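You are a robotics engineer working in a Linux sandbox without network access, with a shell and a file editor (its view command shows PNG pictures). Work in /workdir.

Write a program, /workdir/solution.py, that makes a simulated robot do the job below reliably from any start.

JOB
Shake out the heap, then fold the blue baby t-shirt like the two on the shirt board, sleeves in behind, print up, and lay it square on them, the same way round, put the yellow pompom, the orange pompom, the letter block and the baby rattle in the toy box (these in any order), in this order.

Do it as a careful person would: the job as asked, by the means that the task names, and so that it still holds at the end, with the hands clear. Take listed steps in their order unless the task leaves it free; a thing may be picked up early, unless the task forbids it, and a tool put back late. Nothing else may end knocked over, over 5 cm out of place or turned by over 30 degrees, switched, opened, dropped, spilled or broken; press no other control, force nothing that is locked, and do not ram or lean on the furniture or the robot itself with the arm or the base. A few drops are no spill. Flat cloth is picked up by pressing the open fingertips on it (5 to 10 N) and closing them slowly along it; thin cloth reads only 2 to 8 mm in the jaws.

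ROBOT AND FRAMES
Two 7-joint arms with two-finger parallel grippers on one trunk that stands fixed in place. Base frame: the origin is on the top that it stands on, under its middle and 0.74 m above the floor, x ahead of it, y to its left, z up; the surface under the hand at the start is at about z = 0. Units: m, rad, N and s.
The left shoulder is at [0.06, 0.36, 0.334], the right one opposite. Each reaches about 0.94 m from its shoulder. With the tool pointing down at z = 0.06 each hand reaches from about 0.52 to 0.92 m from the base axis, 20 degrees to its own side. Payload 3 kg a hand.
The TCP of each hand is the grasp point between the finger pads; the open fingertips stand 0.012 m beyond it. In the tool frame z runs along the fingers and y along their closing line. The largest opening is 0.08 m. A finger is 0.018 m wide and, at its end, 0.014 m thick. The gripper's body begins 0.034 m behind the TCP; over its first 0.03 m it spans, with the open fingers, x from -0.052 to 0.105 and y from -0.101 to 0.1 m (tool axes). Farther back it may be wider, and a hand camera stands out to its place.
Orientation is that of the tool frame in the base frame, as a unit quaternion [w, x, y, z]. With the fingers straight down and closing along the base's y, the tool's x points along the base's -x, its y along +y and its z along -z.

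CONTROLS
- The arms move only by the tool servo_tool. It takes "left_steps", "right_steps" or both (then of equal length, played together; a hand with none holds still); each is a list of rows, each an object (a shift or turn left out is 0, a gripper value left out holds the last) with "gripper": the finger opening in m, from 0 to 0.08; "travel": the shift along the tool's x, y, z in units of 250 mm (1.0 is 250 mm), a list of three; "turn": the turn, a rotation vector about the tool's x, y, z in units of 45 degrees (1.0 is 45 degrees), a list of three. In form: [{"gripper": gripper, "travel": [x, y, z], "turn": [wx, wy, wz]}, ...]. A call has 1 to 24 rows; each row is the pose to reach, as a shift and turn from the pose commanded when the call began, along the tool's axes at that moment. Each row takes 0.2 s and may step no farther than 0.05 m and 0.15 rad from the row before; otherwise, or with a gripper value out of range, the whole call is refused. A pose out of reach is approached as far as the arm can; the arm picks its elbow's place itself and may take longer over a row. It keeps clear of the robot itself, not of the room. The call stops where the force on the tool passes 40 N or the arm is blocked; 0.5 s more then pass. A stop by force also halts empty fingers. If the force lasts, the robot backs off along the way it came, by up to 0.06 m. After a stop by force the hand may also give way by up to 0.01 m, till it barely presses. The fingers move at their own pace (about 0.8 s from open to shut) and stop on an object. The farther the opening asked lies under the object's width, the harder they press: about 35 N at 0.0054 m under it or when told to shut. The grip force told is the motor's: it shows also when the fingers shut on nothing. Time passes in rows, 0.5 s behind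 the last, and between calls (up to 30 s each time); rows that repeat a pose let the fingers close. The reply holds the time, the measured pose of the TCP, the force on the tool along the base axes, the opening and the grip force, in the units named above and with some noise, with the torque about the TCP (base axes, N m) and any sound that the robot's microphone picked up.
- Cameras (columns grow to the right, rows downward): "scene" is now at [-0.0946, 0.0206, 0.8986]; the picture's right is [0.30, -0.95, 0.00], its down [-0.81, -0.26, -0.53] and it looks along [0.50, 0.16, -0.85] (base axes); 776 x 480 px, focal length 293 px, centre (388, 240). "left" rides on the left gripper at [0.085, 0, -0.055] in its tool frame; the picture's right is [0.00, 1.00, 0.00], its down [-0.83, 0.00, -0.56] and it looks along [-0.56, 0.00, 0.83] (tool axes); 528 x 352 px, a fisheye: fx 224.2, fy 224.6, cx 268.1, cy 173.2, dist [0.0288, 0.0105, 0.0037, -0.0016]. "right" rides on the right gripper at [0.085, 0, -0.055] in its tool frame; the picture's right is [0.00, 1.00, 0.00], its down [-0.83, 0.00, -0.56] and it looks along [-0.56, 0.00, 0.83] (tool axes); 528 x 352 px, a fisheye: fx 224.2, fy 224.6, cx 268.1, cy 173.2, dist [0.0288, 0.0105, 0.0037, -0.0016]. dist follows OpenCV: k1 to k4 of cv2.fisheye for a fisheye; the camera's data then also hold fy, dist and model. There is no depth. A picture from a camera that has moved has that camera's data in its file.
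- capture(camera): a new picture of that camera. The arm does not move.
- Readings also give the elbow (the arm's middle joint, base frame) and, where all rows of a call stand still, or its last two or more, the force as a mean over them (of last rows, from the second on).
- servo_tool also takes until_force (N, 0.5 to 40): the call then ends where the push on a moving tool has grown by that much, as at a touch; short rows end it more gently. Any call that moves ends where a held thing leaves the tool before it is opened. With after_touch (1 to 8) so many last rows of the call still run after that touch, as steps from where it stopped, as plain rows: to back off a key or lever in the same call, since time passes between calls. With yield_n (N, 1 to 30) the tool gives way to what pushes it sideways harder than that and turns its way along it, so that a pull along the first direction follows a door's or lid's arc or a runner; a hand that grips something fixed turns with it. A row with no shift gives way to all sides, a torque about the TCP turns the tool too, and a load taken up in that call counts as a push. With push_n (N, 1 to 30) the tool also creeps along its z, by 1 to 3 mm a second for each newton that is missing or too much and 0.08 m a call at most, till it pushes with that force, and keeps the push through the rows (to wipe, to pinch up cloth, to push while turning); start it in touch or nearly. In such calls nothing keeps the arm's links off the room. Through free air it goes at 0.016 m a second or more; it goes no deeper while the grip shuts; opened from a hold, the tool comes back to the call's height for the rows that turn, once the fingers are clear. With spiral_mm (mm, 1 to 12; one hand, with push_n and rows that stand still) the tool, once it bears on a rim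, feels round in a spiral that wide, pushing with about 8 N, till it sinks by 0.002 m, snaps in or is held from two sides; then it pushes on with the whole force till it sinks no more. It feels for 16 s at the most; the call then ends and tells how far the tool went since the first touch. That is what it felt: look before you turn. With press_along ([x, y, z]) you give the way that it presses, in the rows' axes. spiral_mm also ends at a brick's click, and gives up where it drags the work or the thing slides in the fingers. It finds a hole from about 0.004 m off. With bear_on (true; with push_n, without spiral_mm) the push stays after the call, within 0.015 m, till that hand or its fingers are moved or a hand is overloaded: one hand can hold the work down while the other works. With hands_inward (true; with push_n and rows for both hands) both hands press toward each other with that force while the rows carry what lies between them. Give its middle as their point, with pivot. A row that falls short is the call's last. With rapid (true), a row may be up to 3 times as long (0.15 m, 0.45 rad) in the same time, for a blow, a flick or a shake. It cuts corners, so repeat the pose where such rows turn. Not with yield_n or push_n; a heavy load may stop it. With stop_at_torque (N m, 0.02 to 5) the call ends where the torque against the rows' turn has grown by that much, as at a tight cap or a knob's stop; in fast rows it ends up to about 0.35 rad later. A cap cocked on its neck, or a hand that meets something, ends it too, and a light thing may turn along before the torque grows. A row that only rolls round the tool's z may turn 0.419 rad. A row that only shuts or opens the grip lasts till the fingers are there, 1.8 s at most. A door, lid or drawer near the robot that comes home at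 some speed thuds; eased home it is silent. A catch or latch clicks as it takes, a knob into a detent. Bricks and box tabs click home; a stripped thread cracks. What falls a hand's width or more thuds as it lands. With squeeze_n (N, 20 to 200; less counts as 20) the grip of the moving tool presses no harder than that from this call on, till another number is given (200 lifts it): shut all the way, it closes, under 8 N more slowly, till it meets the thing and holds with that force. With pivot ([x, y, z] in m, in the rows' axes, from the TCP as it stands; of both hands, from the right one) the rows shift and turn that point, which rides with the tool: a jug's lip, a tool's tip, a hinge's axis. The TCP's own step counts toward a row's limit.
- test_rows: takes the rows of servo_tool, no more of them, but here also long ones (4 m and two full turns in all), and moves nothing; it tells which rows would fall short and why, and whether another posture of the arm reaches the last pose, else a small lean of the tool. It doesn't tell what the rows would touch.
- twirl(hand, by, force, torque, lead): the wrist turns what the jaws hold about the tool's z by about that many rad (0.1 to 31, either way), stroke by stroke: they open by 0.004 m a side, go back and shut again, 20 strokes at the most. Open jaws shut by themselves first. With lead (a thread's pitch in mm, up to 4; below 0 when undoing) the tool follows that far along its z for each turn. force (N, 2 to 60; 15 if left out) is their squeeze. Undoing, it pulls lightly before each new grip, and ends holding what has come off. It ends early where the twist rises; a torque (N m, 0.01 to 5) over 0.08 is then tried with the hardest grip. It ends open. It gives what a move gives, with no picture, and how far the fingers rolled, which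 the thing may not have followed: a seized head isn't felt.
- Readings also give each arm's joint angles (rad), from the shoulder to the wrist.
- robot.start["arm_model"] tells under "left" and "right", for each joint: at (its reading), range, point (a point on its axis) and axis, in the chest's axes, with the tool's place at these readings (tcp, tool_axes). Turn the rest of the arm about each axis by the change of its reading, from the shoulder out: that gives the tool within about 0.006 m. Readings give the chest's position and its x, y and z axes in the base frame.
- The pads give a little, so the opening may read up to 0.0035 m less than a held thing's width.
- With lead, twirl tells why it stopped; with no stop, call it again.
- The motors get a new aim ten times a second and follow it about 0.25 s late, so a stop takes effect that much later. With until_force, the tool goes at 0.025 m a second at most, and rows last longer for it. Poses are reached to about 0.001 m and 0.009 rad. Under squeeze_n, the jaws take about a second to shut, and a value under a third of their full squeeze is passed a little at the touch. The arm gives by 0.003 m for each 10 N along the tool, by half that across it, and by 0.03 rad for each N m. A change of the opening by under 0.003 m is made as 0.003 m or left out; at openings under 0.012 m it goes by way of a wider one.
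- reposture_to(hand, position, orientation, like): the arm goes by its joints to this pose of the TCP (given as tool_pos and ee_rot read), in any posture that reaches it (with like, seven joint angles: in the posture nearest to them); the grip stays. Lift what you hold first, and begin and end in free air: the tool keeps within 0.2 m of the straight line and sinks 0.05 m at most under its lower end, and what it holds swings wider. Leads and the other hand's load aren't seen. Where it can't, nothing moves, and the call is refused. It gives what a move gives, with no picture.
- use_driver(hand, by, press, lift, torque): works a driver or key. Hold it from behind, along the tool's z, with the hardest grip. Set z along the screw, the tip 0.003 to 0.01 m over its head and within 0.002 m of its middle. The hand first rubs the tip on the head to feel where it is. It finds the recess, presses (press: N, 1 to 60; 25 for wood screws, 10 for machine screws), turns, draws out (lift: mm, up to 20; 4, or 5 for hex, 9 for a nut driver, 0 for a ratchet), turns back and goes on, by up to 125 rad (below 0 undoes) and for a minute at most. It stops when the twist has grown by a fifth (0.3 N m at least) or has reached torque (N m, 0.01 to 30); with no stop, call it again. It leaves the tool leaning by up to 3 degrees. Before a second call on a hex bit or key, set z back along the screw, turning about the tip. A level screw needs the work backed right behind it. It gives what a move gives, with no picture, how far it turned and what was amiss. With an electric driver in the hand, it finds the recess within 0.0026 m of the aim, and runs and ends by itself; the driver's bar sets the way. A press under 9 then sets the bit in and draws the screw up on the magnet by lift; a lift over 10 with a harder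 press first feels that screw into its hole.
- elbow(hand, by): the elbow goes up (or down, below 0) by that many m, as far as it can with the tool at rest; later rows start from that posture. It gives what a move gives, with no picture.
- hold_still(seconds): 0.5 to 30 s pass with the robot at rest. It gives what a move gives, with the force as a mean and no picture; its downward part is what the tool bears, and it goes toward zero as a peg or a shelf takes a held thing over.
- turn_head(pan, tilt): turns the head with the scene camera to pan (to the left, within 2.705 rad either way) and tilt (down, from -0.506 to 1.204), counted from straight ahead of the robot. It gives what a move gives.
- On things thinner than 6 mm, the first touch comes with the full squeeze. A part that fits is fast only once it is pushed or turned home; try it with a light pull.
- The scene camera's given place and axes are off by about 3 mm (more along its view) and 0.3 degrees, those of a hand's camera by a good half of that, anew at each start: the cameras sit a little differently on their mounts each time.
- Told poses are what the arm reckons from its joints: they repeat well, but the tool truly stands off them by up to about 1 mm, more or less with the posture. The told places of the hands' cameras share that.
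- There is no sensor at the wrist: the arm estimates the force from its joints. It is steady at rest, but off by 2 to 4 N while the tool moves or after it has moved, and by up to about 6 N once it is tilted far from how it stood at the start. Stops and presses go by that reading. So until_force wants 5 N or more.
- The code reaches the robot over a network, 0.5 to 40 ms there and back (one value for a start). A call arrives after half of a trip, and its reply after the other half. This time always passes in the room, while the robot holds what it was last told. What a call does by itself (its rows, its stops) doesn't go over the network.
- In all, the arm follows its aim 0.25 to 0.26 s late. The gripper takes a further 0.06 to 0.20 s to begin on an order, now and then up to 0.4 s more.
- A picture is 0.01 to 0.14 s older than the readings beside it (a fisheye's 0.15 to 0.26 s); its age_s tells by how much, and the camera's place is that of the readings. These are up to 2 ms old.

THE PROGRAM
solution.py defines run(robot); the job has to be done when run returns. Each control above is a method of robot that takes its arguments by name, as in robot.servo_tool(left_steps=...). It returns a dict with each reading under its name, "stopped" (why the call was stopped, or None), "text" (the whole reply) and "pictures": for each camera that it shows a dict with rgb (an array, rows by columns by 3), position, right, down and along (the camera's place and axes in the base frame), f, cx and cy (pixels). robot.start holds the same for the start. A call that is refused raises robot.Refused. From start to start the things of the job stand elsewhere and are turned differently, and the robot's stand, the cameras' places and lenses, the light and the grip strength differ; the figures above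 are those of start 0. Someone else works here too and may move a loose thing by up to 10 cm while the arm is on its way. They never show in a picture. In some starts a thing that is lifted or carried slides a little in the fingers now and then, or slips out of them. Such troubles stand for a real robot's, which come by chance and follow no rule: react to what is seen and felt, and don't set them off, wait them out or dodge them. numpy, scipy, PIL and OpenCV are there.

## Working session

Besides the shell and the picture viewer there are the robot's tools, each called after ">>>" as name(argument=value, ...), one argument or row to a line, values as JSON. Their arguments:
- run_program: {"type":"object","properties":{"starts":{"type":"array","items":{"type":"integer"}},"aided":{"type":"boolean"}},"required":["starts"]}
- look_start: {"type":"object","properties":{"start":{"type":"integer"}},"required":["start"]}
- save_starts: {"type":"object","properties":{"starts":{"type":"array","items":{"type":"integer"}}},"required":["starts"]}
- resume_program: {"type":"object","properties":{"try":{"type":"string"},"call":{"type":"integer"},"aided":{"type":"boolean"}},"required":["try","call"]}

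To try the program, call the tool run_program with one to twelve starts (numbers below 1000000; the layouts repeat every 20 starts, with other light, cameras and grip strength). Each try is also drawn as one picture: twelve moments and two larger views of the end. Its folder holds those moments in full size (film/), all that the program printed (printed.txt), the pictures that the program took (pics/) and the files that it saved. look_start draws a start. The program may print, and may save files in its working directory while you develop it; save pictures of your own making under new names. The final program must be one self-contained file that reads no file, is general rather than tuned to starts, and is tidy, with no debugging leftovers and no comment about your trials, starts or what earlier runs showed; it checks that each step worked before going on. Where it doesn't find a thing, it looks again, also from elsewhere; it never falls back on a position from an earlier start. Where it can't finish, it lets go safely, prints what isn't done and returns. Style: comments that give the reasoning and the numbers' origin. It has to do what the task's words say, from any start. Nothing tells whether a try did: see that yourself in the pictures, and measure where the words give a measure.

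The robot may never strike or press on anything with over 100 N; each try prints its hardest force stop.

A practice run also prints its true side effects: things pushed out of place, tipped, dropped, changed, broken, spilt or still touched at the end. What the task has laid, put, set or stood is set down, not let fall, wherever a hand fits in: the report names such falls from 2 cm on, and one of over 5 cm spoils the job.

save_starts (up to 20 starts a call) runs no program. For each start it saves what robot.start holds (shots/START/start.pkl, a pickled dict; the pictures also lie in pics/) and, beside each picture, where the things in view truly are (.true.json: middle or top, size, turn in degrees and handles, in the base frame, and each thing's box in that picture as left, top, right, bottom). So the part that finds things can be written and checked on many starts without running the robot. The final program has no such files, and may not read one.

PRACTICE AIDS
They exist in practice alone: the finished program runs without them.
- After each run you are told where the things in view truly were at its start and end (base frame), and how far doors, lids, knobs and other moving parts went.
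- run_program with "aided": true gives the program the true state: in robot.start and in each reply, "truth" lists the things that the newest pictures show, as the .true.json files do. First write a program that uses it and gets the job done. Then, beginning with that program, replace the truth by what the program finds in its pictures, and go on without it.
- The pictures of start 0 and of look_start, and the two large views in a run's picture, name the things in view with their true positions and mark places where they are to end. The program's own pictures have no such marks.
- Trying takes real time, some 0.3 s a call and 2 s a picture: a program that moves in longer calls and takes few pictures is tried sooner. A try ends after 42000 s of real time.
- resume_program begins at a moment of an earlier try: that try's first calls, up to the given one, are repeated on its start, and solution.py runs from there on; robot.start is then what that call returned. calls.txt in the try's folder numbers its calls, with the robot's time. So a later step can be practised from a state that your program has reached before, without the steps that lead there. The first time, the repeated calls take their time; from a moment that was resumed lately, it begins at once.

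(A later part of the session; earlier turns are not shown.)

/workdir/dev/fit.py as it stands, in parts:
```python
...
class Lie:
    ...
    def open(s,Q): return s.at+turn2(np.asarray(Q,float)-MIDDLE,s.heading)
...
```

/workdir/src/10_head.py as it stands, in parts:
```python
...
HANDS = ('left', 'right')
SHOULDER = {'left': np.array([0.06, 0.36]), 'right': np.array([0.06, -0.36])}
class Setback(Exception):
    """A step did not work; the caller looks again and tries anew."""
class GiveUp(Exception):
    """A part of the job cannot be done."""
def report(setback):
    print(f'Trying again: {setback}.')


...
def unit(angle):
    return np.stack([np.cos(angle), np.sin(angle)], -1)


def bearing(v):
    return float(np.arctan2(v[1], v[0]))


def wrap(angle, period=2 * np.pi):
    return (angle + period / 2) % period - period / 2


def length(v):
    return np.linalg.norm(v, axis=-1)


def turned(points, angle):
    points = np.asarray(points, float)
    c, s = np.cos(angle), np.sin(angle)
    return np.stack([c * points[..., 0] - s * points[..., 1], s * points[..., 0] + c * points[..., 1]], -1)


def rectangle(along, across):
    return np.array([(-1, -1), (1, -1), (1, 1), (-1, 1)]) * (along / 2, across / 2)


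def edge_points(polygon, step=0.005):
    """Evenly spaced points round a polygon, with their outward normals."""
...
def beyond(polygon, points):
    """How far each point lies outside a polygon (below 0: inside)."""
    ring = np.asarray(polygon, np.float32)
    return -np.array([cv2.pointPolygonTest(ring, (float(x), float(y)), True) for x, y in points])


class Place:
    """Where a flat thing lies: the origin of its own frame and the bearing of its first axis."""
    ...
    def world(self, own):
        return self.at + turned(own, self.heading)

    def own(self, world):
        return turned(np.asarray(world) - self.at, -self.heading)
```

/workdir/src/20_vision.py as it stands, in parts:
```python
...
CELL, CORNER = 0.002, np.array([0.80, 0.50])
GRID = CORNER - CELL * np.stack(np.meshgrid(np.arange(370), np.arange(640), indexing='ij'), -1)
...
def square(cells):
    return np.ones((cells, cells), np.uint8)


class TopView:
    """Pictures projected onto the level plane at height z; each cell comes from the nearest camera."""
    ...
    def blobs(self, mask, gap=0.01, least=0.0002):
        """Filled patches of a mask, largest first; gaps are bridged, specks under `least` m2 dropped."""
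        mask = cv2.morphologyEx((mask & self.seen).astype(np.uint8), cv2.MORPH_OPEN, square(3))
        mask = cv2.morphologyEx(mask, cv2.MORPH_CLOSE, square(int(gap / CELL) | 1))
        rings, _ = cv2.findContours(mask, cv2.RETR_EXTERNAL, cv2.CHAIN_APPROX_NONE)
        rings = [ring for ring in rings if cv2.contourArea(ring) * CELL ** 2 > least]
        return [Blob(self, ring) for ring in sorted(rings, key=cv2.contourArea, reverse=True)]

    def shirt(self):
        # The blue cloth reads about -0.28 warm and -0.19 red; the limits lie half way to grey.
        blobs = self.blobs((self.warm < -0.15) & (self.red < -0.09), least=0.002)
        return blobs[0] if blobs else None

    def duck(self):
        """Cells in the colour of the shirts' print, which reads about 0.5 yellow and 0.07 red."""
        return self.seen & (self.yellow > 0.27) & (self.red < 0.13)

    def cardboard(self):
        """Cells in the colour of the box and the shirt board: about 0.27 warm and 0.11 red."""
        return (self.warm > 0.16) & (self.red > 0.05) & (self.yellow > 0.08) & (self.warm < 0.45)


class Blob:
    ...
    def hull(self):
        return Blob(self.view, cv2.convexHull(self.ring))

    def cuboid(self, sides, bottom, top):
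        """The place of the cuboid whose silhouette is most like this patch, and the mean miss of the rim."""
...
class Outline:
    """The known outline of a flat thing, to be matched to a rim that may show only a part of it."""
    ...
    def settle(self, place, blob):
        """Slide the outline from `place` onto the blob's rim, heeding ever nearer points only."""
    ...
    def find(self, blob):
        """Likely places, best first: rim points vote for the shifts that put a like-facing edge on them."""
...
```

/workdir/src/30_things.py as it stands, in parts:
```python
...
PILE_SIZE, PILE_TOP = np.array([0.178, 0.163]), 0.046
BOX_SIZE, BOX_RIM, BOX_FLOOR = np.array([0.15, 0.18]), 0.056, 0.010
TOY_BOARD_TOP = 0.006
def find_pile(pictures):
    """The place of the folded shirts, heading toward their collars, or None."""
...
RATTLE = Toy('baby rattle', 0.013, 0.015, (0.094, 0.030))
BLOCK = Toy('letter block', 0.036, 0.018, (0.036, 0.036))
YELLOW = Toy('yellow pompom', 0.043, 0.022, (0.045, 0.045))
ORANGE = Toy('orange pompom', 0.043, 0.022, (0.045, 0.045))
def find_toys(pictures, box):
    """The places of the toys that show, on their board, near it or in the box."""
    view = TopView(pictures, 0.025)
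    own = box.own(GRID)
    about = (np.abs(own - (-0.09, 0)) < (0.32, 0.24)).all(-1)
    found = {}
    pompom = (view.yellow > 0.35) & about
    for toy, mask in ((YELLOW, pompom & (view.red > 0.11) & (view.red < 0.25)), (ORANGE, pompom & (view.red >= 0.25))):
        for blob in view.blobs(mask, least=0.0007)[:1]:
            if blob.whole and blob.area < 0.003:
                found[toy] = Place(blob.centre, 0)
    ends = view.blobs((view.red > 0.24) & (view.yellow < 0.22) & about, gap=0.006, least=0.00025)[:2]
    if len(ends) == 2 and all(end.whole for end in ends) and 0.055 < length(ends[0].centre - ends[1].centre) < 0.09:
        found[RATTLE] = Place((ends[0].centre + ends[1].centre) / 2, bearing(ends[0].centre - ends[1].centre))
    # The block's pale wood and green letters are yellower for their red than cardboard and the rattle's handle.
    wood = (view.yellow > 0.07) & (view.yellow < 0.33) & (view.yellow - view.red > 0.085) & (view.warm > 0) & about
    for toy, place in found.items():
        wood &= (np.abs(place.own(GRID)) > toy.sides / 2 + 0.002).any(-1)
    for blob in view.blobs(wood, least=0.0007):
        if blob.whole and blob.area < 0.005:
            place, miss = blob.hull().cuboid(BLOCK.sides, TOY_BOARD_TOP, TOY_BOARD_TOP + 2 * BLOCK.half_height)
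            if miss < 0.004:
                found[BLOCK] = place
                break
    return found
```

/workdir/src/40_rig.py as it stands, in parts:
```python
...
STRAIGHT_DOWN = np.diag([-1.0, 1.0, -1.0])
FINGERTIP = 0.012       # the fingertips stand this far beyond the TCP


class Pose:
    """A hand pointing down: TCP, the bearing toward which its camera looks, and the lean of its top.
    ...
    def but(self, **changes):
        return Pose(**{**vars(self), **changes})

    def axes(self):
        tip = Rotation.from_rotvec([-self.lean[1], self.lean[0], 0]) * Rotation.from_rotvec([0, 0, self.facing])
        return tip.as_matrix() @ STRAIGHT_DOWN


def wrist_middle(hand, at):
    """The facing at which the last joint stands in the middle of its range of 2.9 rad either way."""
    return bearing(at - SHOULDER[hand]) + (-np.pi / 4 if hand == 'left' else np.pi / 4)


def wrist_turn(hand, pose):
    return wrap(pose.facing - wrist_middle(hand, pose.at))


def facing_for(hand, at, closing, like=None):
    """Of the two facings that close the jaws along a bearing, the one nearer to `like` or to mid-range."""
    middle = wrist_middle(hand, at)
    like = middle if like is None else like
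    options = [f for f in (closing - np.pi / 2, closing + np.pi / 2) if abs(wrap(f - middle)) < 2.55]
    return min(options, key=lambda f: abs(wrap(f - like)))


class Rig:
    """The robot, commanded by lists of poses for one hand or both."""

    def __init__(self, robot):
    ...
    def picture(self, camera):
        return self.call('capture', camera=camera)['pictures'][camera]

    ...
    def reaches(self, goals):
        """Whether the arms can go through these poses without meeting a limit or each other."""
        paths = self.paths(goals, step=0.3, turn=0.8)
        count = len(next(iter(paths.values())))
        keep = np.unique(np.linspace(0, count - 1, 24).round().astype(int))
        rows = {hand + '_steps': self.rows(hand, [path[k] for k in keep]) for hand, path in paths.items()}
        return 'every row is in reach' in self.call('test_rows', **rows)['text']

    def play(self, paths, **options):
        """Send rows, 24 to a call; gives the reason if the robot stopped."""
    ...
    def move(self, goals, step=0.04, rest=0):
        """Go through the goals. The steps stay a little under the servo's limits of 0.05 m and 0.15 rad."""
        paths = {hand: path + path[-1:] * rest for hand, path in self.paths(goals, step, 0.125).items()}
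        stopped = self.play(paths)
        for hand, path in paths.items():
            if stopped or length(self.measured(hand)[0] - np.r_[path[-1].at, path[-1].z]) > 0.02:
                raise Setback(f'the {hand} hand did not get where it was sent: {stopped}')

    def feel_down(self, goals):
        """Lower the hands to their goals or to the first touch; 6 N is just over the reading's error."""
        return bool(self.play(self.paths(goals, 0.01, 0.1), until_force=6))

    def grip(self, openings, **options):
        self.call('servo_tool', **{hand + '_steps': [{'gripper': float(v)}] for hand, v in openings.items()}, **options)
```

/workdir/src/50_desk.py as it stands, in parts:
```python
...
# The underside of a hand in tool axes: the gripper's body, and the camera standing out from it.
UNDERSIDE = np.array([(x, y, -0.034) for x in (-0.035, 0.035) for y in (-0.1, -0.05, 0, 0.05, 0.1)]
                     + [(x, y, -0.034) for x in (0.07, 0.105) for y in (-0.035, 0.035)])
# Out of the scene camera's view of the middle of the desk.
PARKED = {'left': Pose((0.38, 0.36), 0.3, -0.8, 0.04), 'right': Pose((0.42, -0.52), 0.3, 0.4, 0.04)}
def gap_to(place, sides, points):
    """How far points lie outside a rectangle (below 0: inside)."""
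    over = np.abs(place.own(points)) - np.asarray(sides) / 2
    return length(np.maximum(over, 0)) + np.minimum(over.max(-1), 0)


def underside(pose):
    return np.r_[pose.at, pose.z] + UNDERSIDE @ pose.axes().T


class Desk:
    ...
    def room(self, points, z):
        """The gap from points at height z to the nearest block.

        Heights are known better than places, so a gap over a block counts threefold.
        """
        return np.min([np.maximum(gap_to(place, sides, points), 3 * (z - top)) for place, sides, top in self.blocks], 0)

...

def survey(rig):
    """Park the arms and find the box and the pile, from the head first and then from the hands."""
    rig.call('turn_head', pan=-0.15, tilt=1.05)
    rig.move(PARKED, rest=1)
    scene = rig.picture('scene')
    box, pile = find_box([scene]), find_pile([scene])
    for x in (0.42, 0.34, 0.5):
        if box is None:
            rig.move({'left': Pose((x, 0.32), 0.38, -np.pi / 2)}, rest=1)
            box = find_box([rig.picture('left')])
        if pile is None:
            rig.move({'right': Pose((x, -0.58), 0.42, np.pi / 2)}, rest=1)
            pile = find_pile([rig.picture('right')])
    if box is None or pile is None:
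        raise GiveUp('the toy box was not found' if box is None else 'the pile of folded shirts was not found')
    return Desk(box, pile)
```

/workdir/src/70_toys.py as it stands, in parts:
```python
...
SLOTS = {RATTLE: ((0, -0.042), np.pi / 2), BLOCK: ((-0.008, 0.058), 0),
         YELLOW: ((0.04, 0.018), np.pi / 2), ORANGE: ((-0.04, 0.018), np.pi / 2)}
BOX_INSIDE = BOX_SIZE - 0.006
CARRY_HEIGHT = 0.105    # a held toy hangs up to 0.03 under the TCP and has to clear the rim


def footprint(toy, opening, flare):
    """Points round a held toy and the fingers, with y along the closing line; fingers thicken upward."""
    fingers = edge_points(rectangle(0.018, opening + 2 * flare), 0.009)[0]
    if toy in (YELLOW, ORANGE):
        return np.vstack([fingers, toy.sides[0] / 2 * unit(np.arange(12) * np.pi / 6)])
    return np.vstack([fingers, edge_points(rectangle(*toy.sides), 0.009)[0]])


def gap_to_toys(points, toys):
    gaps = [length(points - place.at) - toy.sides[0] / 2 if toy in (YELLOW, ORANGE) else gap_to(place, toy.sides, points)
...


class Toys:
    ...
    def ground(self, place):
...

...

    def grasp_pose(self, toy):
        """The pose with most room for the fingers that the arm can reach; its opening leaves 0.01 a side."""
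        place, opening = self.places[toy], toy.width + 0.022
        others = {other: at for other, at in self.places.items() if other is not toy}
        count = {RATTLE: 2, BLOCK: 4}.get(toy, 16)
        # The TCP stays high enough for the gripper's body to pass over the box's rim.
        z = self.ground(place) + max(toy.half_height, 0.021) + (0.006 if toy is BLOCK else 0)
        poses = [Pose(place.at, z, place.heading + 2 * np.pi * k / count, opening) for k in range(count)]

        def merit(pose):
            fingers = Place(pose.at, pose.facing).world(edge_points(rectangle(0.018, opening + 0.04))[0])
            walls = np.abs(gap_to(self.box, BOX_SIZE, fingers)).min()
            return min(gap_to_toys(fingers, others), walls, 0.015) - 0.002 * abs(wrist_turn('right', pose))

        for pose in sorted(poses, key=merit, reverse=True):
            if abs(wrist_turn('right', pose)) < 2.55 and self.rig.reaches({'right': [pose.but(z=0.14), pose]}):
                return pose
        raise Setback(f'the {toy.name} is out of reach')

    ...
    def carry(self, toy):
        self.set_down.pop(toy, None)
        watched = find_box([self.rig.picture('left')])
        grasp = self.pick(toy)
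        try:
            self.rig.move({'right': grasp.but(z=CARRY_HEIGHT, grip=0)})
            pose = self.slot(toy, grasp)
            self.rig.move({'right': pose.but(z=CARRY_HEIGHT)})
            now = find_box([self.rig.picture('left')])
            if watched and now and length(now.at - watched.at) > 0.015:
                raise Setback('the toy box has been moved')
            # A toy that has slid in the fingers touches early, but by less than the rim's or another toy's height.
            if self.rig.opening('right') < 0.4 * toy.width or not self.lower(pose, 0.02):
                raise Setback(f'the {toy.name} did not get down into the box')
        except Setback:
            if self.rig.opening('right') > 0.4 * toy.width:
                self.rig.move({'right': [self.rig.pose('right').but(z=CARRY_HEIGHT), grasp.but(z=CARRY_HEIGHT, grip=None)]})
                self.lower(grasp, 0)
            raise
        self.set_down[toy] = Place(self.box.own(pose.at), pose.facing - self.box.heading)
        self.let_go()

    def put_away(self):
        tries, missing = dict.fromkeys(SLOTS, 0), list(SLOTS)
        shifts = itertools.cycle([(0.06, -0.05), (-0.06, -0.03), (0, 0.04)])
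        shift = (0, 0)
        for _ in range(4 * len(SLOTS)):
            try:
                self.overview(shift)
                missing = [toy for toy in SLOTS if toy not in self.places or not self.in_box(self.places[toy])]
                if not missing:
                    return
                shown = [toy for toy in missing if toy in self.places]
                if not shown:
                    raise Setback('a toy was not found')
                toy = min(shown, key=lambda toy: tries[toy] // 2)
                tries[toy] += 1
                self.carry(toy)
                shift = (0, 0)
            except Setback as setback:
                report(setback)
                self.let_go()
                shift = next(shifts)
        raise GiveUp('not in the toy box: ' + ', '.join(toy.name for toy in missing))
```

View /tmp/a.png

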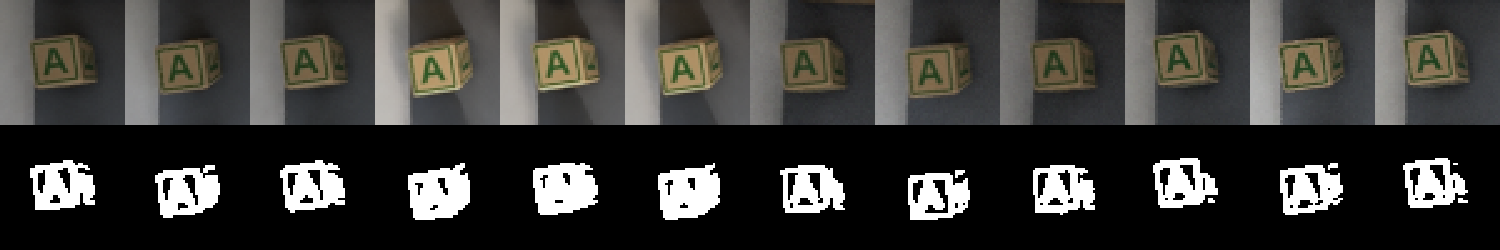

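```bash
cd /workdir/src; python - <<'E'
s=open('20_vision.py').read()
s=s.replace('''    def cardboard(self):''','''    def square_edges(self, at, inner, outer):
        """The bearing, within 45 degrees of x, of the edges of a square that show in a ring round a point."""
        along, across = np.gradient(cv2.GaussianBlur(self.rgb[..., 0], (0, 0), 0.6))
        slope = (along + 1j * across)[(length(GRID - at) > inner) & (length(GRID - at) < outer)]
        return float(np.angle(np.sum(slope ** 4 / (np.abs(slope) ** 2 + 1))) / 4)

    def cardboard(self):''')
open('20_vision.py','w').write(s)
s=open('30_things.py').read()
a=s.index("    # The block's pale wood"); b=s.index("    return found")
s=s[:a]+'''    # The green letters and frames make the block yellower for its red than cardboard and the rattle's handle.
    wood = (view.yellow > 0.07) & (view.yellow < 0.33) & (view.warm > 0) & about
    for toy, place in found.items():
        wood &= (np.abs(place.own(GRID)) > toy.sides / 2 + 0.002).any(-1)
    lettered = cv2.morphologyEx((wood & (view.yellow - view.red > 0.085)).astype(np.uint8), cv2.MORPH_OPEN, square(2))
    for blob in view.blobs(wood & (cv2.dilate(lettered, square(3)) > 0), least=0.0009):
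        if blob.whole and blob.area < 0.005:
            top = TOY_BOARD_TOP + 2 * BLOCK.half_height
            place, miss = blob.hull().cuboid(BLOCK.sides, TOY_BOARD_TOP, top)
            if miss < 0.005:
                # The frame on its top face tells the heading better than the silhouette does.
                found[BLOCK] = Place(place.at, TopView(pictures, top).square_edges(place.at, 0.012, 0.023))
                break
'''+s[b:]
open('30_things.py','w').write(s)
E
cd ..; python t_things.py | grep -o ' b [^|]*' | tr '\n' ' '; echo; python /tmp/v.py | sed 's/box [^b]*//g'
```

```text
 b -2,-5/3  b -5,-1/-0  b -4,-2/-3   b -1,0/1   b -4,-10/-1   b 2,2/1   b 6,2/2  b 10,1/-3   b -4,4/-2   b -5,-1/-1  b -11,1/0   b -1,-3/-1   b -3,10/-2   b -2,0/-0   b -7,-6/-2   b -4,-3/1   b -4,2/-1   b 0,4/-0   b -7,-1/-2   b 0,3/1   b 2,5/-2   b -1,2/2   b 0,-0/3  b -10,3/1   b -1,1/-0   b -1,-1/1  b -5,-1/-1  b -8,2/0   b 2,-1/1   b 1,-3/-4   b -3,0/0   b -3,-1/-1 
2 |0.4 blk [ 2 -0] -3 |0.2 - |0.4 blk [ 3 -1] -1 |0.2 blk [-0 -1] 2 |0.2 blk [-0 -1] 3 |0.2 blk [-1 -2] 3
7 |0.4 blk [ 1 -2] 2 |0.2 - |0.4 blk [ 1 -3] -1 |0.2 blk [-1 -2] 2 |0.2 blk [-0 -3] 1 |0.2 blk [-1 -2] 1
8 |0.4 blk [-2 -2] 1 |0.2 - |0.4 blk [-2 -4] -0 |0.2 blk [-3 -2] -1 |0.2 blk [-3 -2] 2 |0.2 blk [-3 -2] 1
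11 |0.4 blk [1 3] -1 |0.2 - |0.4 blk [-0  3] -2 |0.2 blk [1 2] -0 |0.2 blk [2 1] -1 |0.2 blk [1 1] 1
12 |0.4 blk [-2 -2] -1 |0.2 - |0.4 blk [-1 -3] 1 |0.2 blk [ 3 -5] 2 |0.4 blk [-1 -4] -1 |0.2 blk [-3 -3] 4
16 |0.4 blk [-2  2] -1 |0.2 - |0.4 blk [-2  2] -2 |0.2 blk [-0 -0] -5 |0.2 blk [-1 -0] -4 |0.2 blk [-0  0] -5
```

```bash
cd /workdir/src; python - <<'E'
s=open('40_rig.py').read()
s=s.replace('''    def axes(self):''','''    def raised(self, z):
        """The pose backed off along the fingers to height z."""
        return self.but(at=self.at + self.lean * (z - self.z), z=z)

    def axes(self):''')
s=s.replace('''    return min(options, key=lambda f: abs(wrap(f - like)))
''','''    return min(options, key=lambda f: abs(wrap(f - like)))


def each(poses, change):
    return {hand: change(pose) for hand, pose in poses.items()}
''')
s=s.replace("abs(wrap(f - middle)) < 2.55]","abs(wrap(f - middle)) < WRIST_RANGE]")
s=s.replace('''FINGERTIP = 0.012       # the fingertips stand this far beyond the TCP
''','''FINGERTIP = 0.012       # the fingertips stand this far beyond the TCP
WRIST_RANGE = 2.55      # the last joint turns 2.9 either way; the rest is left for the elbow's swing
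''')
s=s.replace("in the middle of its range of 2.9 rad either way.","in the middle of its range.")
open('40_rig.py','w').write(s)

s=open('50_desk.py').read()
s=s.replace('''UNDERSIDE = np.array([(x, y, -0.034) for x in (-0.035, 0.035) for y in (-0.1, -0.05, 0, 0.05, 0.1)]
                     + [(x, y, -0.034) for x in (0.07, 0.105) for y in (-0.035, 0.035)])''','''UNDERSIDE = np.array([(x, y, -0.034) for x in (-0.022, 0.022) for y in np.linspace(-0.1, 0.1, 7)]
                     + [(x, y, -0.040) for x in (0.07, 0.105) for y in (-0.03, 0.03)])''')
a=s.index("def underside(pose):"); b=s.index("def survey(rig):")
s=s[:a]+'''def room(blocks, points, z):
    """The gap from points at height z to the nearest block, given as place, sides and top.

    Heights are known better than places, so a gap over a block counts threefold.
    """
    return np.min([np.maximum(gap_to(place, sides, points), 3 * (z - top)) for place, sides, top in blocks], 0)


def hand_room(blocks, pose, shifts=np.zeros(2)):
    """The least gap under a hand, or one such gap for each of many shifts of its pose."""
    points = np.r_[pose.at, pose.z] + UNDERSIDE @ pose.axes().T
    return room(blocks, points[:, :2] + shifts[..., None, :], points[:, 2]).min(-1)


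class Desk:
    """What stands round the free middle of the desk, as blocks with a height."""

    def __init__(self, box, pile):
        self.box, self.pile = box, pile
        # The box stands at the far end of the toy board. The sewing tub, 0.2 deep and grey like the
        # desk, fills the space from there to the wall; its block is drawn wide to cover it anywhere.
        self.toy_board = Place(box.world((-0.09, 0)), box.heading)
        self.wall = box.at[0] + 0.305
        self.fixed = [(Place(box.at + (0.2, 0), 0), (0.2, 0.35), 0.07),
                      (Place((self.wall + 0.5, 0), 0), (1, 3), 2),
                      (Place((0, 0), 0), (0.18, 0.2), 2),
                      (pile, (0.24, 0.21), 0.006),
                      (pile, PILE_SIZE, PILE_TOP)]
        feet = [(Place(foot, 0), (0.16, 0.18), 0.3) for foot in SHOULDER.values()]
        self.blocks = [*self.fixed, *feet, (self.toy_board, (0.35, 0.2), BOX_RIM)]
        # The lane is a strip along x for laying the bunched shirt, which is up to 0.3 wide.
        ys = np.arange(box.at[1], pile.at[1], -0.01)
        strips = np.stack(np.meshgrid(np.arange(0.25, 0.56, 0.03), ys), -1)
        self.lane = ys[np.minimum(room(self.blocks, strips, 0).min(1), 0.175).argmax()]


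'''+s[b:]
open('50_desk.py','w').write(s)

s=open('70_toys.py').read()
a=s.index("    def grasp_pose(self, toy):"); b=s.index("    def put_away(self):")
s=s[:a]+'''    def blocks(self, others):
        return [*self.desk.fixed, (self.box, BOX_SIZE, BOX_RIM),
                *((place, toy.sides, self.ground(place) + 2 * toy.half_height) for toy, place in others.items())]

    def best(self, options, height):
        """Of (merit, pose) pairs, the best pose that the arm can come down to from that height."""
        options = [(merit + ease(pose), pose) for merit, pose in options if abs(wrist_turn('right', pose)) < WRIST_RANGE]
        for _, pose in sorted(options, key=lambda option: -option[0])[:20]:
            if self.rig.reaches({'right': [pose.raised(height), pose]}):
                return pose
        raise Setback('a toy or its place in the box is out of reach')

    def grasp_pose(self, toy):
        """A pose with room for the hand and for the fingers, which open to 0.011 a side of the toy."""
        place, opening, count = self.places[toy], toy.width + 0.022, {RATTLE: 2, BLOCK: 4}.get(toy, 16)
        others = {other: at for other, at in self.places.items() if other is not toy}
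        # The TCP stays high enough for the gripper's body to pass over the box's rim.
        z = self.ground(place) + max(toy.half_height, 0.021) + (0.006 if toy is BLOCK else 0)
        options = []
        for facing, lean in itertools.product(place.heading + 2 * np.pi * np.arange(count) / count, LEANS):
            pose = Pose(place.at, z, facing, opening, lean * unit(facing))
            fingers = Place(pose.at, facing).world(edge_points(rectangle(0.018, opening + 0.04))[0])
            walls = np.abs(gap_to(self.box, BOX_SIZE, fingers)).min()
            if hand_room(self.blocks(others), pose) > 0.004:
                options.append((min(gap_to_toys(fingers, others), walls, 0.012), pose))
        return self.best(options, 0.14)

    def pick(self, toy):
        """Grasp a toy where the hand's own camera has just seen it; gives the pose of the grasp."""
        for _ in range(3):
            pose = self.grasp_pose(toy)
            self.rig.move({'right': pose.raised(0.14)}, rest=1)
            seen = find_toys([self.rig.picture('right')], self.box).get(toy)
            if seen is None:
                raise Setback(f'the {toy.name} is no longer where it was seen')
            self.places[toy] = seen
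            askew = wrap(seen.heading - pose.facing, np.pi if toy is RATTLE else np.pi / 2) * (toy in (RATTLE, BLOCK))
            if length(seen.at - pose.at) < 0.015 and abs(askew) < 0.3:
                break
        pose = pose.but(at=seen.at, facing=pose.facing + askew, lean=turned(pose.lean, askew))
        self.rig.move({'right': pose.raised(0.075)})
        self.rig.feel_down({'right': pose})
        if self.rig.pose('right').z > pose.z + 0.005:
            raise Setback(f'the hand stopped short of the {toy.name}')
        self.rig.grip({'right': 0})
        # A pompom squeezes to half its width; a block that reads too wide is held by its corners.
        if not self.holds(toy) or self.rig.opening('right') > toy.width + 0.007:
            raise Setback(f'the jaws did not get the {toy.name}')
        return pose.but(grip=0)

    def holds(self, toy):
        return self.rig.opening('right') > 0.25 * toy.width

    def slot(self, toy, grasp):
        """Where to set the toy down: near its slot, but clear of the walls and of what is in the box."""
        own, closing = SLOTS[toy]
        others = {other: at for other, at in self.places.items() if other is not toy}
        spots = self.box.world(np.stack(np.meshgrid(*[np.arange(-0.064, 0.065, 0.004)] * 2), -1).reshape(-1, 2))
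        z, options = grasp.z - self.ground(self.places[toy]) + BOX_FLOOR, []
        # A pompom may be set down at any lean; the others keep near the lean that they were taken at.
        taken = float(grasp.lean @ unit(grasp.facing))
        for quarter in range(4):
            facing = self.box.heading + closing + (quarter + 1) * np.pi / 2
            low, high = (spots[:, None] + turned(footprint(toy, flare), facing) for flare in (0.018, 0.026))
            gap = np.minimum(gap_to_toys(low, others), -gap_to(self.box, BOX_INSIDE, high).max(1))
            merit = np.minimum(gap, 0.007) - 0.05 * length(spots - self.box.world(own)) - 0.003 * (quarter % 2)
            for lean in LEANS if toy in (YELLOW, ORANGE) else taken + np.array([0, -0.12, 0.12]):
                pose = Pose((0, 0), z, facing, 0, lean * unit(facing))
                merits = np.where(hand_room(self.blocks(others), pose, spots) > 0.002, merit, -1)
                if merits.max() > -0.02:
                    options.append((merits.max(), pose.but(at=spots[merits.argmax()])))
        return self.best(options, CARRY_HEIGHT)

    def lower(self, pose):
        """Lower a held toy till it touches; gives how far over the pose that was."""
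        self.rig.feel_down({'right': pose.raised(pose.z - 0.004)})
        return self.rig.pose('right').z - pose.z

    def let_go(self, opening):
        self.rig.grip({'right': opening})
        self.rig.move({'right': self.rig.pose('right').raised(0.14)})

    def watch(self):
        """The cardboard round the box as the left hand sees it."""
        view = TopView([self.rig.picture('left')], BOX_RIM)
        return (view.cardboard() & view.seen & (gap_to(self.box, BOX_SIZE, GRID) < 0.1)).astype(np.uint8)

    def carry(self, toy):
        self.set_down.pop(toy, None)
        before = cv2.dilate(self.watch(), square(5))
        grasp = self.pick(toy)
        try:
            self.rig.move({'right': grasp.raised(CARRY_HEIGHT)})
            pose = self.slot(toy, grasp)
            self.rig.move({'right': pose.raised(CARRY_HEIGHT)})
            # The hand hides much of the box now, but a box shifted by 0.02 shows more new cardboard than a toy has.
            if (self.watch() > before).sum() * CELL ** 2 > 0.003:
                raise Setback('the toy box has been moved')
            # A toy that has slid in the fingers touches early, but by less than another toy's height.
            if self.lower(pose) > 0.02 or not self.holds(toy):
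                raise Setback(f'the {toy.name} did not get down into the box')
        except Setback:
            if self.holds(toy):
                self.rig.move({'right': [self.rig.pose('right').raised(CARRY_HEIGHT), grasp.raised(CARRY_HEIGHT)]})
                self.lower(grasp)
            raise
        self.set_down[toy] = Place(self.box.own(pose.at), pose.facing - self.box.heading)
        self.let_go(toy.width + RELEASE)

'''+s[b:]
s=s.replace("                self.let_go()\n","                self.let_go(0.065)\n")
s=s.replace('''def footprint(toy, opening, flare):''','''def ease(pose):
    """How easy a pose is for the right arm, on the scale of a gap in m.

    Its wrist, 0.25 up the tool, is best 0.22 or more from the left shoulder and within 0.76 of its own.
    """
    wrist = pose.at + 0.25 * pose.lean
    strain = max(0.22 - length(wrist - SHOULDER['left']), 0) + max(length(wrist - SHOULDER['right']) - 0.76, 0)
    return -0.1 * strain - 0.008 * length(pose.lean) - 0.001 * abs(wrist_turn('right', pose))


def footprint(toy, flare):''')
s=s.replace("rectangle(0.018, opening + 2 * flare)","rectangle(0.018, toy.width + RELEASE + 2 * flare)")
s=s.replace('''has to clear the rim
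''','''has to clear the rim
RELEASE = 0.013         # the jaws open this much wider than a toy's unsqueezed width to let it go
LEANS = (0, -0.15, 0.15, -0.3, 0.3, -0.45, 0.45)    # about the closing line, so both fingertips stay level
''')
open('70_toys.py','w').write(s)
E
cat > 60_shirt.py <<'E'


# ---------------------------------------------------------------- the shirt

# The shirt's own axes: the first runs from the hem to the collar, the second across. The outline
# was measured on the shirt lying flat: hem, side, armpit, sleeve, shoulder, neck.
HALF_SHIRT = np.array([(0, 0), (0, 0.128), (0.192, 0.130), (0.181, 0.180), (0.249, 0.215), (0.304, 0.117),
                       (0.341, 0.048), (0.331, 0.028), (0.328, 0)])
SHIRT = Outline(np.vstack([HALF_SHIRT, HALF_SHIRT[-2:0:-1] * (1, -1)]))
SHIRT_LENGTH, PRINT_AT = 0.341, np.array([0.22, 0])

BITE = 0.022            # a pinch takes in this much cloth from the edge
PINCH_OPENING = 0.04    # so the outer finger lands beside the cloth and sweeps the edge up
DRAG = 0.025            # laid cloth is drawn on by this much, which pulls it straight

# The side folds taper like the pile's: as wide as it at the shoulders, and at the hem so narrow
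# that the two flaps meet in the middle, where one pinch takes both.
SIDE_CREASE = np.array([(0, 0.068), (0.32, 0.083)])
SIDE_GRIPS = np.array([(0.02, 0.128 - BITE), (0.232, 0.206 - BITE)])
# The cross fold brings the hem to just under the back of the neck.
CROSS_CREASE = 0.161


class Hold:
    """Two points by which the shirt hangs open, because all of it lies to one side of their line."""

    def __init__(self, *grips):
        self.grips = np.array(grips)
        line = Place(self.grips.mean(0), bearing(self.grips[1] - self.grips[0]) + np.pi / 2)
        if line.own(PRINT_AT)[0] > 0:
            line.heading += np.pi
        self.out = line.heading
        ahead, aside = line.own(SHIRT.points).T
        self.drop = -ahead.min()
        self.edge = (ahead > -0.01) & (np.abs(aside) < length(self.grips[1] - self.grips[0]) / 2 + 0.015)

    def is_free(self, place, blob):
        cloth = beyond(blob.polygon, place.world(self.grips)).max() < -0.005
        return cloth and SHIRT.shown(place, blob)[self.edge].mean() > 0.7


HOLDS = [Hold((0.288, 0.105), (0.288, -0.105)), Hold((BITE, 0.112), (BITE, -0.112))]


def two_hands(points, out, line=None, spread=0.0):
    """Poses for pinching at two points, the left hand at the first, with both cameras turned outward.

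    Where one hand stands ahead of the other, its forearm passes close by; their tops then lean apart.
    """
    line = bearing(points[0] - points[1]) if line is None else line
    facing = out + np.pi / 2 * np.sign(wrap(line - out))
    lean = (spread + (0 if abs(wrap(line - 1.25)) < 0.95 else 0.2)) * unit(facing)
    return {'left': Pose(points[0], FINGERTIP, facing + np.pi, lean=lean),
            'right': Pose(points[1], FINGERTIP, facing, lean=-lean)}


def crossing(points):
    """How far the line from the right hand to the left is turned from where the arms like it best."""
    return wrap(bearing(points[0] - points[1]) - np.pi / 2)


def left_first(points):
    return points if points[0, 1] > points[1, 1] else points[::-1]


def mirrored(points, crease):
    line = Place(crease[0], bearing(crease[1] - crease[0]))
    return line.world(line.own(points) * (1, -1))


def side_fold(place, side):
    """The crease, the outward bearing and the hands' poses for turning one side in."""
    crease = place.world(SIDE_CREASE * (1, side))
    out = bearing(crease[1] - crease[0]) + side * np.pi / 2
    return crease, out, two_hands(left_first(place.world(SIDE_GRIPS * (1, side))), out)


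def astride(pose, out):
    """The open hand's pose for a pinch: its inner finger stands where the shut jaws will."""
    return pose.but(at=pose.at + unit(out) * PINCH_OPENING / 2, grip=PINCH_OPENING)


def lack(gap, wanted):
    return np.maximum(wanted - gap, 0) ** 2


def reach_room(hand, at):
    """How far a point lies inside the ring that a hand reaches pointing down, 0.22 to 0.81 from its shoulder."""
    away = length(at - SHOULDER[hand])
    return np.minimum(away - 0.22, 0.81 - away)


def print_is_up(place, blob):
    # A flap may cover most of the duck; its head alone is some 80 cells.
    return (length(place.own(GRID[blob.view.duck() & blob.mask]) - PRINT_AT) < 0.045).sum() > 25


def lies_flat(place, blob):
    """Nothing sticks out, the collar lies open, and no more is missing than a curled corner or two."""
    shown = SHIRT.shown(place, blob)
    missing = beyond(blob.polygon, place.world(SHIRT.points))
    collar = (SHIRT.points[:, 0] > 0.31)
    return (shown.mean() > 0.7 and beyond(SHIRT.polygon, place.own(blob.rim)).max() < 0.022
            and missing.max() < 0.03 and missing[collar].max() < 0.013)


def span(place, blob, first=-1.0, last=1.0):
    """The least and greatest own coordinates of a blob, within a stretch along its first axis."""
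    own = place.own(blob.points)
    own = own[(own[:, 0] > first) & (own[:, 0] < last)]
    if not len(own):
        raise Setback('the shirt is not where it was left')
    return np.percentile(own, [0.3, 99.7], axis=0)


class Shirt:
    """Everything that is done to the blue shirt."""

    def __init__(self, rig, desk):
        self.rig, self.desk = rig, desk
        self.holding = set()

    # ---- looking

    def seen_by(self, cameras, z=0.004):
        blob = TopView([self.rig.picture(camera) for camera in cameras], z).shirt()
        if blob is None:
            raise Setback('the shirt is not in view')
        return blob

    def look(self):
        """The shirt from the head, with the arms out of the way; failing that, from a hand."""
        self.rig.move(PARKED)
        try:
            return self.seen_by(['scene'])
        except Setback:
            self.rig.move({'left': Pose((0.3, 0.2), 0.45, -0.5), 'right': Pose((0.3, -0.3), 0.45, 0)}, rest=1)
            return self.seen_by(HANDS)

    def look_closely(self, place):
        """The whole shirt from both hands, one over each end; their cameras are the better aligned."""
        ends = left_first(place.world([(0.02, 0), (0.31, 0)]))
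        self.rig.move(each(two_hands(ends, place.heading + np.pi / 2), lambda pose: pose.but(z=0.27, lean=(0, 0))), rest=1)
        blob = self.seen_by(HANDS)
        return SHIRT.settle(place, blob), blob

    # ---- handling cloth

    def pinch(self, blob, poses, out, ground=0.0, bite=BITE):
        """Pinch the edge of the cloth at one or two poses, which were planned on `blob`.

        A last look from just above puts them right; the correction is given back as a function of points.
        """
        self.rig.move(each(poses, lambda pose: astride(pose, out).raised(ground + 0.14)), rest=1)
        near = self.seen_by(poses, ground + 0.004)
        known = Outline(blob.polygon - blob.centre)
        shift = known.settle(Place(blob.centre, 0), near)
        if np.mean(np.abs(beyond(known.polygon, shift.own(near.rim))) < 0.008) < 0.6:
            shift = Place(blob.centre, 0)

        def corrected(points):
            return shift.world(points - blob.centre)

        out += shift.heading
        for hand, pose in poses.items():
            ray = corrected(pose.at) + np.arange(-0.02, 0.05, 0.002)[:, None] * unit(out)
            cloth = np.nonzero(beyond(near.polygon, ray) < 0)[0]
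            if not len(cloth) or cloth[-1] == len(ray) - 1:
                raise Setback('the edge of the shirt is no longer where it was seen')
            poses = {**poses, hand: pose.but(at=ray[cloth[-1]] - bite * unit(out), facing=pose.facing + shift.heading)}
        self.rig.move(each(poses, lambda pose: astride(pose, out).raised(ground + 0.04)))
        self.rig.feel_down(each(poses, lambda pose: astride(pose, out).raised(ground + 0.006)))
        # The hand follows the closing jaws so that the inner finger stands still and drags nothing.
        paths = {}
        for hand in poses:
            start = self.rig.pose(hand)
            paths[hand] = [start.but(at=start.at - unit(out) * t * PINCH_OPENING / 2, grip=(1 - t) * PINCH_OPENING)
                           for t in (0, 0, 0.2, 0.4, 0.6, 0.8, 1)]
        self.holding |= set(poses)
        self.rig.play(paths, push_n=7)
        self.rig.grip(dict.fromkeys(poses, 0))
        self.check_hold()
        return {hand: pose.but(z=self.rig.pose(hand).z, grip=0) for hand, pose in poses.items()}, corrected

    def check_hold(self):
        # Empty jaws read 0; the thinnest hold reads 0.002.
        if any(self.rig.opening(hand) < 0.001 for hand in self.holding):
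            raise Setback('the cloth is not in the jaws')

    def carry(self, goals, **options):
        self.rig.move(goals, **options)
        self.check_hold()

    def release(self, hands):
        self.rig.grip(dict.fromkeys(hands, 0.03))
        self.holding -= set(hands)
        self.rig.move({hand: self.rig.pose(hand).raised(self.rig.pose(hand).z + 0.09) for hand in hands})

    def shake(self, times):
        """Jerk the hands up and down by 0.1, as fast as rows go."""
        paths = {}
        for hand in self.holding:
            pose = self.rig.pose(hand)
            paths[hand] = [pose.but(z=pose.z + 0.1), pose] * times + [pose]
        self.rig.play(paths, rapid=True)
        self.check_hold()

    def put_down(self):
        """After a setback: lower what is still held onto the free desk, open the hands and lift them."""
        held = {hand: self.rig.pose(hand) for hand in self.holding if self.rig.opening(hand) > 0.001}
        empty = [hand for hand in HANDS if hand not in held]
        self.rig.grip(dict.fromkeys(empty or HANDS, PINCH_OPENING)) if empty else None
        self.holding = set()
        if empty:
            self.rig.move({hand: [self.rig.pose(hand).raised(max(self.rig.pose(hand).z, 0.2)), PARKED[hand]] for hand in empty})
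        if held:
            if max(pose.z for pose in held.values()) > 0.1:
                shift = (0.42, self.desk.lane) - np.mean([pose.at for pose in held.values()], 0)
                self.rig.move(each(held, lambda pose: [pose.but(z=0.45), pose.but(at=pose.at + shift, z=0.45),
                                                       pose.but(at=pose.at + shift, z=0.06)]))
            self.release(held)

    # ---- shaking out

    def pinch_tip(self, hand, blob, merit, bite=BITE):
        """Pinch the shirt at the best point of its rim that the hand has room for."""
        tried = []
        for point in blob.rim[np.argsort(-merit(blob.rim))]:
            if any(length(point - other) < 0.025 for other in tried):
                continue
            tried.append(point)
            out = bearing(point - blob.points[length(blob.points - point) < 0.045].mean(0))
            at = point - bite * unit(out)
            pose = Pose(at, FINGERTIP, facing_for(hand, at, out, like=-0.5 if hand == 'left' else 0.4))
            start = astride(pose, out)
            if (hand_room(self.desk.blocks, start) > 0.004 and room(self.desk.blocks, start.at, 0.005) > -0.004
                    and self.rig.reaches({hand: [start.raised(0.14), start, pose]})):
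                return self.pinch(blob, {hand: pose}, out, bite=bite)[0][hand]
        raise Setback('no edge of the shirt can be reached')

    def loosen(self, blob):
        """Lift the heap by its rim, shake it and draw it toward the robot: a corner trails farthest."""
        lane = self.desk.lane
        self.rig.move({'left': Pose(blob.centre - 0.02 * unit(-0.5), 0.28, -0.5, PINCH_OPENING)}, rest=1)
        blob = self.seen_by(['left'], 0.012)
        # A deep grip would lift the heap as a clump, so the point that stands out most is taken.
        pose = self.pinch_tip('left', blob, lambda rim: length(rim - blob.centre), bite=0.03)
        high = Pose((0.53, lane), 0.47, -0.6)
        self.carry({'left': [pose.but(z=0.15), high]})
        self.shake(3)
        self.carry({'left': [high.but(z=0.36), high.but(at=(0.21, lane), z=0.04)]})
        self.release(['left'])

    def stretch_out(self, blob, toward):
        """Hang the shirt from the corner that lies farthest `toward`, then from that and the lowest one.

        Laid down from there it is smooth, with at most a fold along the line between the two.
        """
        lane, far = self.desk.lane, min(self.desk.wall - 0.1, 0.65)
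        pose = self.pinch_tip('right', blob, lambda rim: rim @ unit(toward))
        # From corner to corner the shirt is 0.43 long.
        high = Pose((0.25, lane), 0.5, 0.3)
        self.carry({'right': [pose.but(z=0.15), high]})
        self.shake(3)
        self.carry({'right': [high.but(at=(0.22, lane), z=0.44), Pose((far, lane), 0.05, 0)]})
        near = self.pinch_tip('left', self.seen_by(['scene'], 0.008), lambda rim: -rim[:, 0])
        apart = length(near.at - (far, lane))
        # The lowest point hangs up to 0.27 under the hands; it is laid beginning beside the toy board.
        right = Pose((far - 0.04, lane + 0.15), 0.36, 0)
        left = right.but(at=right.at - (apart - 0.02, 0))
        self.carry({'left': [near.but(z=0.1), left], 'right': [Pose((far - 0.01, lane), 0.12, 0), right]})
        self.rig.play(self.rig.paths({'left': left.but(at=left.at - (min(0.07, 0.425 - apart), 0))}, 0.01, 0.1), until_force=5)
        left = self.rig.pose('left')
        poses = {'left': left.but(at=left.at + (0.008, 0)), 'right': right}
        self.carry(poses)
        self.shake(2)
        self.carry(each(poses, lambda pose: [pose.but(z=0.27), pose.but(at=pose.at - (0, 0.27), z=0.035)]))
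        self.release(HANDS)

    # ---- laying out flat, print down

    def folding_cost(self, place, shifts=np.zeros(2)):
        """How cramped the folding would be at a place, or at many shifts of it; 0 with room to spare."""
        blocks = self.desk.blocks
        cost = lack(room(blocks, place.world(SHIRT.points[::3]) + shifts[..., None, :], 0.002).min(-1), 0.02)
        for side in (1, -1):
            _, out, poses = side_fold(place, side)
            for hand, pose in each(poses, lambda pose: astride(pose, out)).items():
                cost = cost + lack(hand_room(blocks, pose, shifts), 0.015) + lack(reach_room(hand, pose.at + shifts), 0.03)
        hem = Pose(place.world((0, 0)), FINGERTIP + 0.003, place.heading + np.pi / 2)
        hem_room = np.maximum(*(hand_room(blocks, hem.but(facing=hem.facing + turn), shifts) for turn in (0, np.pi)))
        return cost + lack(hem_room, 0.009)

    def landings(self, hold, grips, flip):
        """Places for the shirt, best first, each with the hands' last poses and the way that they go."""
        grips, out = (grips * (1, -1), -hold.out) if flip else (grips, hold.out)
        middles = np.stack(np.meshgrid(np.arange(0.32, 0.54, 0.015), self.desk.lane + np.arange(-0.15, 0.06, 0.01)), -1)
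        middles, found = middles.reshape(-1, 2), []
        for heading in np.radians(np.arange(0, 360, 10)):
            place = Place(-SHIRT_LENGTH / 2 * unit(heading), heading)
            if abs(crossing(place.world(grips))) > 1.75:
                continue
            way, ends = unit(heading + out), two_hands(place.world(grips), heading + out)
            trail = place.world(SHIRT.points[::3]) - DRAG * way + middles[:, None]
            cost = self.folding_cost(place, middles) + lack(room(self.desk.blocks, trail, 0.004).min(-1), 0.005)
            for hand, end in ends.items():
                start = end.but(at=end.at - (hold.drop + 2 * DRAG) * way, z=hold.drop)
                for pose in (start, end.but(z=0.035)):
                    cost += lack(hand_room(self.desk.blocks, pose, middles), 0.015)
                    cost += lack(reach_room(hand, pose.at + middles), 0.03)
            # Among equals: clear of everything, and with the hands side by side rather than in line.
            cost += 1e-3 * lack(room(self.desk.blocks, trail, 0).min(-1), 0.1) + 1e-6 * crossing(place.world(grips)) ** 2
            best = middles[cost.argmin()]
            found.append((cost.min(), Place(place.at + best, heading), place.world(grips) + best, heading + out))
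        return sorted(found, key=lambda landing: landing[0])

    def laying_path(self, poses, grips, out, drop, spread):
        """From a two-handed pinch to hanging behind the landing, and from there down onto it."""
        start = np.array([poses[hand].at for hand in HANDS])
        apart, height = length(start[0] - start[1]), drop + 0.1
        way, first, last = unit(out), crossing(start), crossing(grips)
        behind = grips.mean(0) - (drop + 2 * DRAG) * way

        def pair(middle, line, z):
            line += np.pi / 2
            points = middle + np.outer((0.5, -0.5), apart * unit(line))
            return each(two_hands(points, line + np.pi / 2, spread=spread), lambda pose: pose.but(z=z, grip=0))

        # The hands keep their distance while their line turns, so the cloth stays spread.
        lifting = [pair(start.mean(0), first, 0.07), pair(start.mean(0), first, height)]
        lifting += [pair(start.mean(0) + t * (behind - start.mean(0)), first + t * (last - first), height)
                    for t in np.linspace(0, 1, 2 + int(abs(last - first) / 0.3))[1:]]
        ends = next((ends for z in np.arange(0.026, 0.07, 0.004) for ends in [pair(grips.mean(0), last, z)]
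                     if min(hand_room(self.desk.blocks, pose) for pose in ends.values()) > 0.006), None)
        # Going down as fast as ahead lays the cloth without drawing it; the last stretch draws it straight.
        laying = [pair(behind, last, drop + 0.035), pair(grips.mean(0) - DRAG * way, last, 0.045), ends]
        return [{hand: [stage[hand] for stage in stages] for hand in HANDS} for stages in (lifting, laying)] if ends else None

    def lay_out(self, place, blob, hold):
        """Hang the shirt from both hands and lay it print down where there is room to fold it."""
        flip, out, options = print_is_up(place, blob), place.heading + hold.out, []
        for grips in (hold.grips, hold.grips[::-1]):
            if abs(crossing(place.world(grips))) < 1.8:
                options += [(*landing, grips) for landing in self.landings(hold, grips, flip)[:4]]
        for (cost, target, ends, way, grips), spread in itertools.product(sorted(options, key=lambda o: o[0]), (0, 0.15)):
            poses = two_hands(place.world(grips), out, spread=spread)
            paths = self.laying_path(poses, ends, way, hold.drop, spread)
            starts = each(poses, lambda pose: astride(pose, out))
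            if paths is None or min(hand_room(self.desk.blocks, pose) for pose in starts.values()) < -0.003:
                continue
            if self.rig.reaches({hand: [starts[hand].raised(0.14), starts[hand], *paths[0][hand], *paths[1][hand]] for hand in HANDS}):
                break
        else:
            return False
        note('lay_out', 'flip', flip, 'from', place.world((0.17, 0)), np.degrees(place.heading).round(), 'to', target.world((0.17, 0)), np.degrees(target.heading).round(), 'cost', np.sqrt(cost).round(3), 'grips', grips.tolist(), 'spread', spread)
        poses, _ = self.pinch(blob, poses, out)
        lifting, laying = self.laying_path(poses, ends, way, hold.drop, spread)
        self.carry(lifting)
        self.shake(2)
        self.rig.picture('scene')  # dev
        self.carry(laying, step=0.035)
        self.rig.picture('scene')  # dev
        self.release(HANDS)
        return True

    def open_out(self, fresh):
        """Bring the shirt to lie flat and print down; gives its place. A fresh heap is always shaken."""
        layings = 0
        for _ in range(ROUNDS):
            try:
                blob = self.look()
                place = SHIRT.find(blob)[0]
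                holds = [hold for hold in HOLDS if hold.is_free(place, blob)]
                note('open_out: area', round(blob.area, 4), 'shown', SHIRT.shown(place, blob).mean().round(2), 'flat', lies_flat(place, blob), 'up', print_is_up(place, blob), 'holds', [HOLDS.index(h) for h in holds], 'cost', np.sqrt(self.folding_cost(place)).round(3), 'at', place.world((0.17, 0)), np.degrees(place.heading).round())
                if not fresh and lies_flat(place, blob) and not print_is_up(place, blob):
                    if self.folding_cost(place) < (0.03 + 0.005 * layings) ** 2:
                        return place
                # Another hold may mend what the last one left, so they take turns.
                holds = holds[layings % 2:] + holds[:layings % 2]
                if not fresh and layings < 4 and any(self.lay_out(place, blob, hold) for hold in holds):
                    layings += 1
                    continue
                layings, toward = 0, np.pi / 2
                # Even folded twice the shirt covers more than this.
                if fresh or blob.area < 0.033:
                    self.loosen(blob)
                    blob, toward = self.look(), 0
                self.stretch_out(blob, toward)
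                fresh = False
            except Setback as setback:
                report(setback)
                self.put_down()
        raise GiveUp('the shirt could not be laid out flat')

    # ---- folding

    def turn_over(self, poses, crease, layers):
        """Carry pinched cloth over a crease to its mirror image, in an arc flat enough to leave it slack."""
        goals = {}
        for hand, pose in poses.items():
            end = mirrored(pose.at, crease)
            middle, rise = (pose.at + end) / 2, max(0.35 * length(end - pose.at), 0.03)
            # Each layer of the shirt lies about 0.005 thick.
            low = FINGERTIP + 0.005 * (layers + 1)
            goals[hand] = [pose.but(at=middle + (pose.at - middle) * np.cos(t), z=pose.z + (low - pose.z) * t / np.pi + rise * np.sin(t))
                           for t in np.linspace(0, np.pi, 7)[1:]]
        self.carry(goals, step=0.03)
        self.rig.picture('scene')  # dev
        self.release(poses)

    def fold_sides(self, place):
        """Turn both sides in, sleeves and all; gives the place and the look of the strip."""
        place, blob = self.look_closely(place)
        for layers, side in enumerate((1, -1), 1):
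            for attempt in range(2):
                crease, out, poses = side_fold(place, side)
                poses, corrected = self.pinch(blob, poses, out)
                self.turn_over(poses, corrected(crease), layers)
                place, blob = self.look_closely(place)
                edges = np.array([np.max(side * span(place, blob, a, a + 0.06)[:, 1]) for a in np.arange(0, 0.3, 0.06)])
                note('side', side, 'edges', edges, 'length', span(place, blob)[:, 0])
                if edges.max() < 0.1 and edges[2:].min() > 0.06:
                    break
                if attempt or edges.max() < 0.18:
                    raise Setback('a side of the shirt did not fold in straight')
        return place, blob

    def fold_across(self, place, blob):
        """Bring the hem up to the collar; gives the place of the bundle, whose print is underneath."""
        hem, collar = span(place, blob)[:, 0]
        at, out = place.world((hem + BITE, span(place, blob, last=hem + 0.05)[:, 1].mean())), place.heading + np.pi
        options = [(hand, Pose(at, FINGERTIP + 0.003, out + turn)) for hand in HANDS for turn in (-np.pi / 2, np.pi / 2)]
        options.sort(key=lambda option: abs(wrist_turn(*option)) + length(at - SHOULDER[option[0]]))
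        crease = place.world([((hem + collar) / 2 + CROSS_CREASE - SHIRT_LENGTH / 2, b) for b in (0, 1)])
        for hand, pose in options:
            other = HANDS[hand == 'left']
            goals = [astride(pose, out).raised(0.14), astride(pose, out), pose.but(at=mirrored(at, crease), z=0.04)]
            if (abs(wrist_turn(hand, pose)) < WRIST_RANGE and hand_room(self.desk.blocks, goals[1]) > 0
                    and self.rig.reaches({hand: [self.rig.pose(hand), *goals], other: [PARKED[other]] * 4})):
                break
        else:
            raise Setback('the hem cannot be reached')
        self.rig.move({other: PARKED[other]})
        poses, corrected = self.pinch(blob, {hand: pose}, out)
        self.turn_over(poses, corrected(crease), 4)
        return Place(place.world((collar - PILE_SIZE[0] / 2, 0)), place.heading)

    # ---- onto the pile

    def measure_bundle(self, place, ground):
        """Look down on the folded shirt from the right hand; gives its place, its sides and the blob."""
        facing = facing_for('right', place.at, place.heading)
        self.rig.move({'left': PARKED['left'], 'right': Pose(place.at - 0.05 * unit(facing), ground + 0.3, facing, PINCH_OPENING)}, rest=1)
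        blob = self.seen_by(['right'], ground + 0.012)
        if not blob.whole:
            raise Setback('the folded shirt is not where it was left')
        place = BUNDLE.settle(Place(blob.centre, place.heading), blob)
        low, high = span(place, blob)
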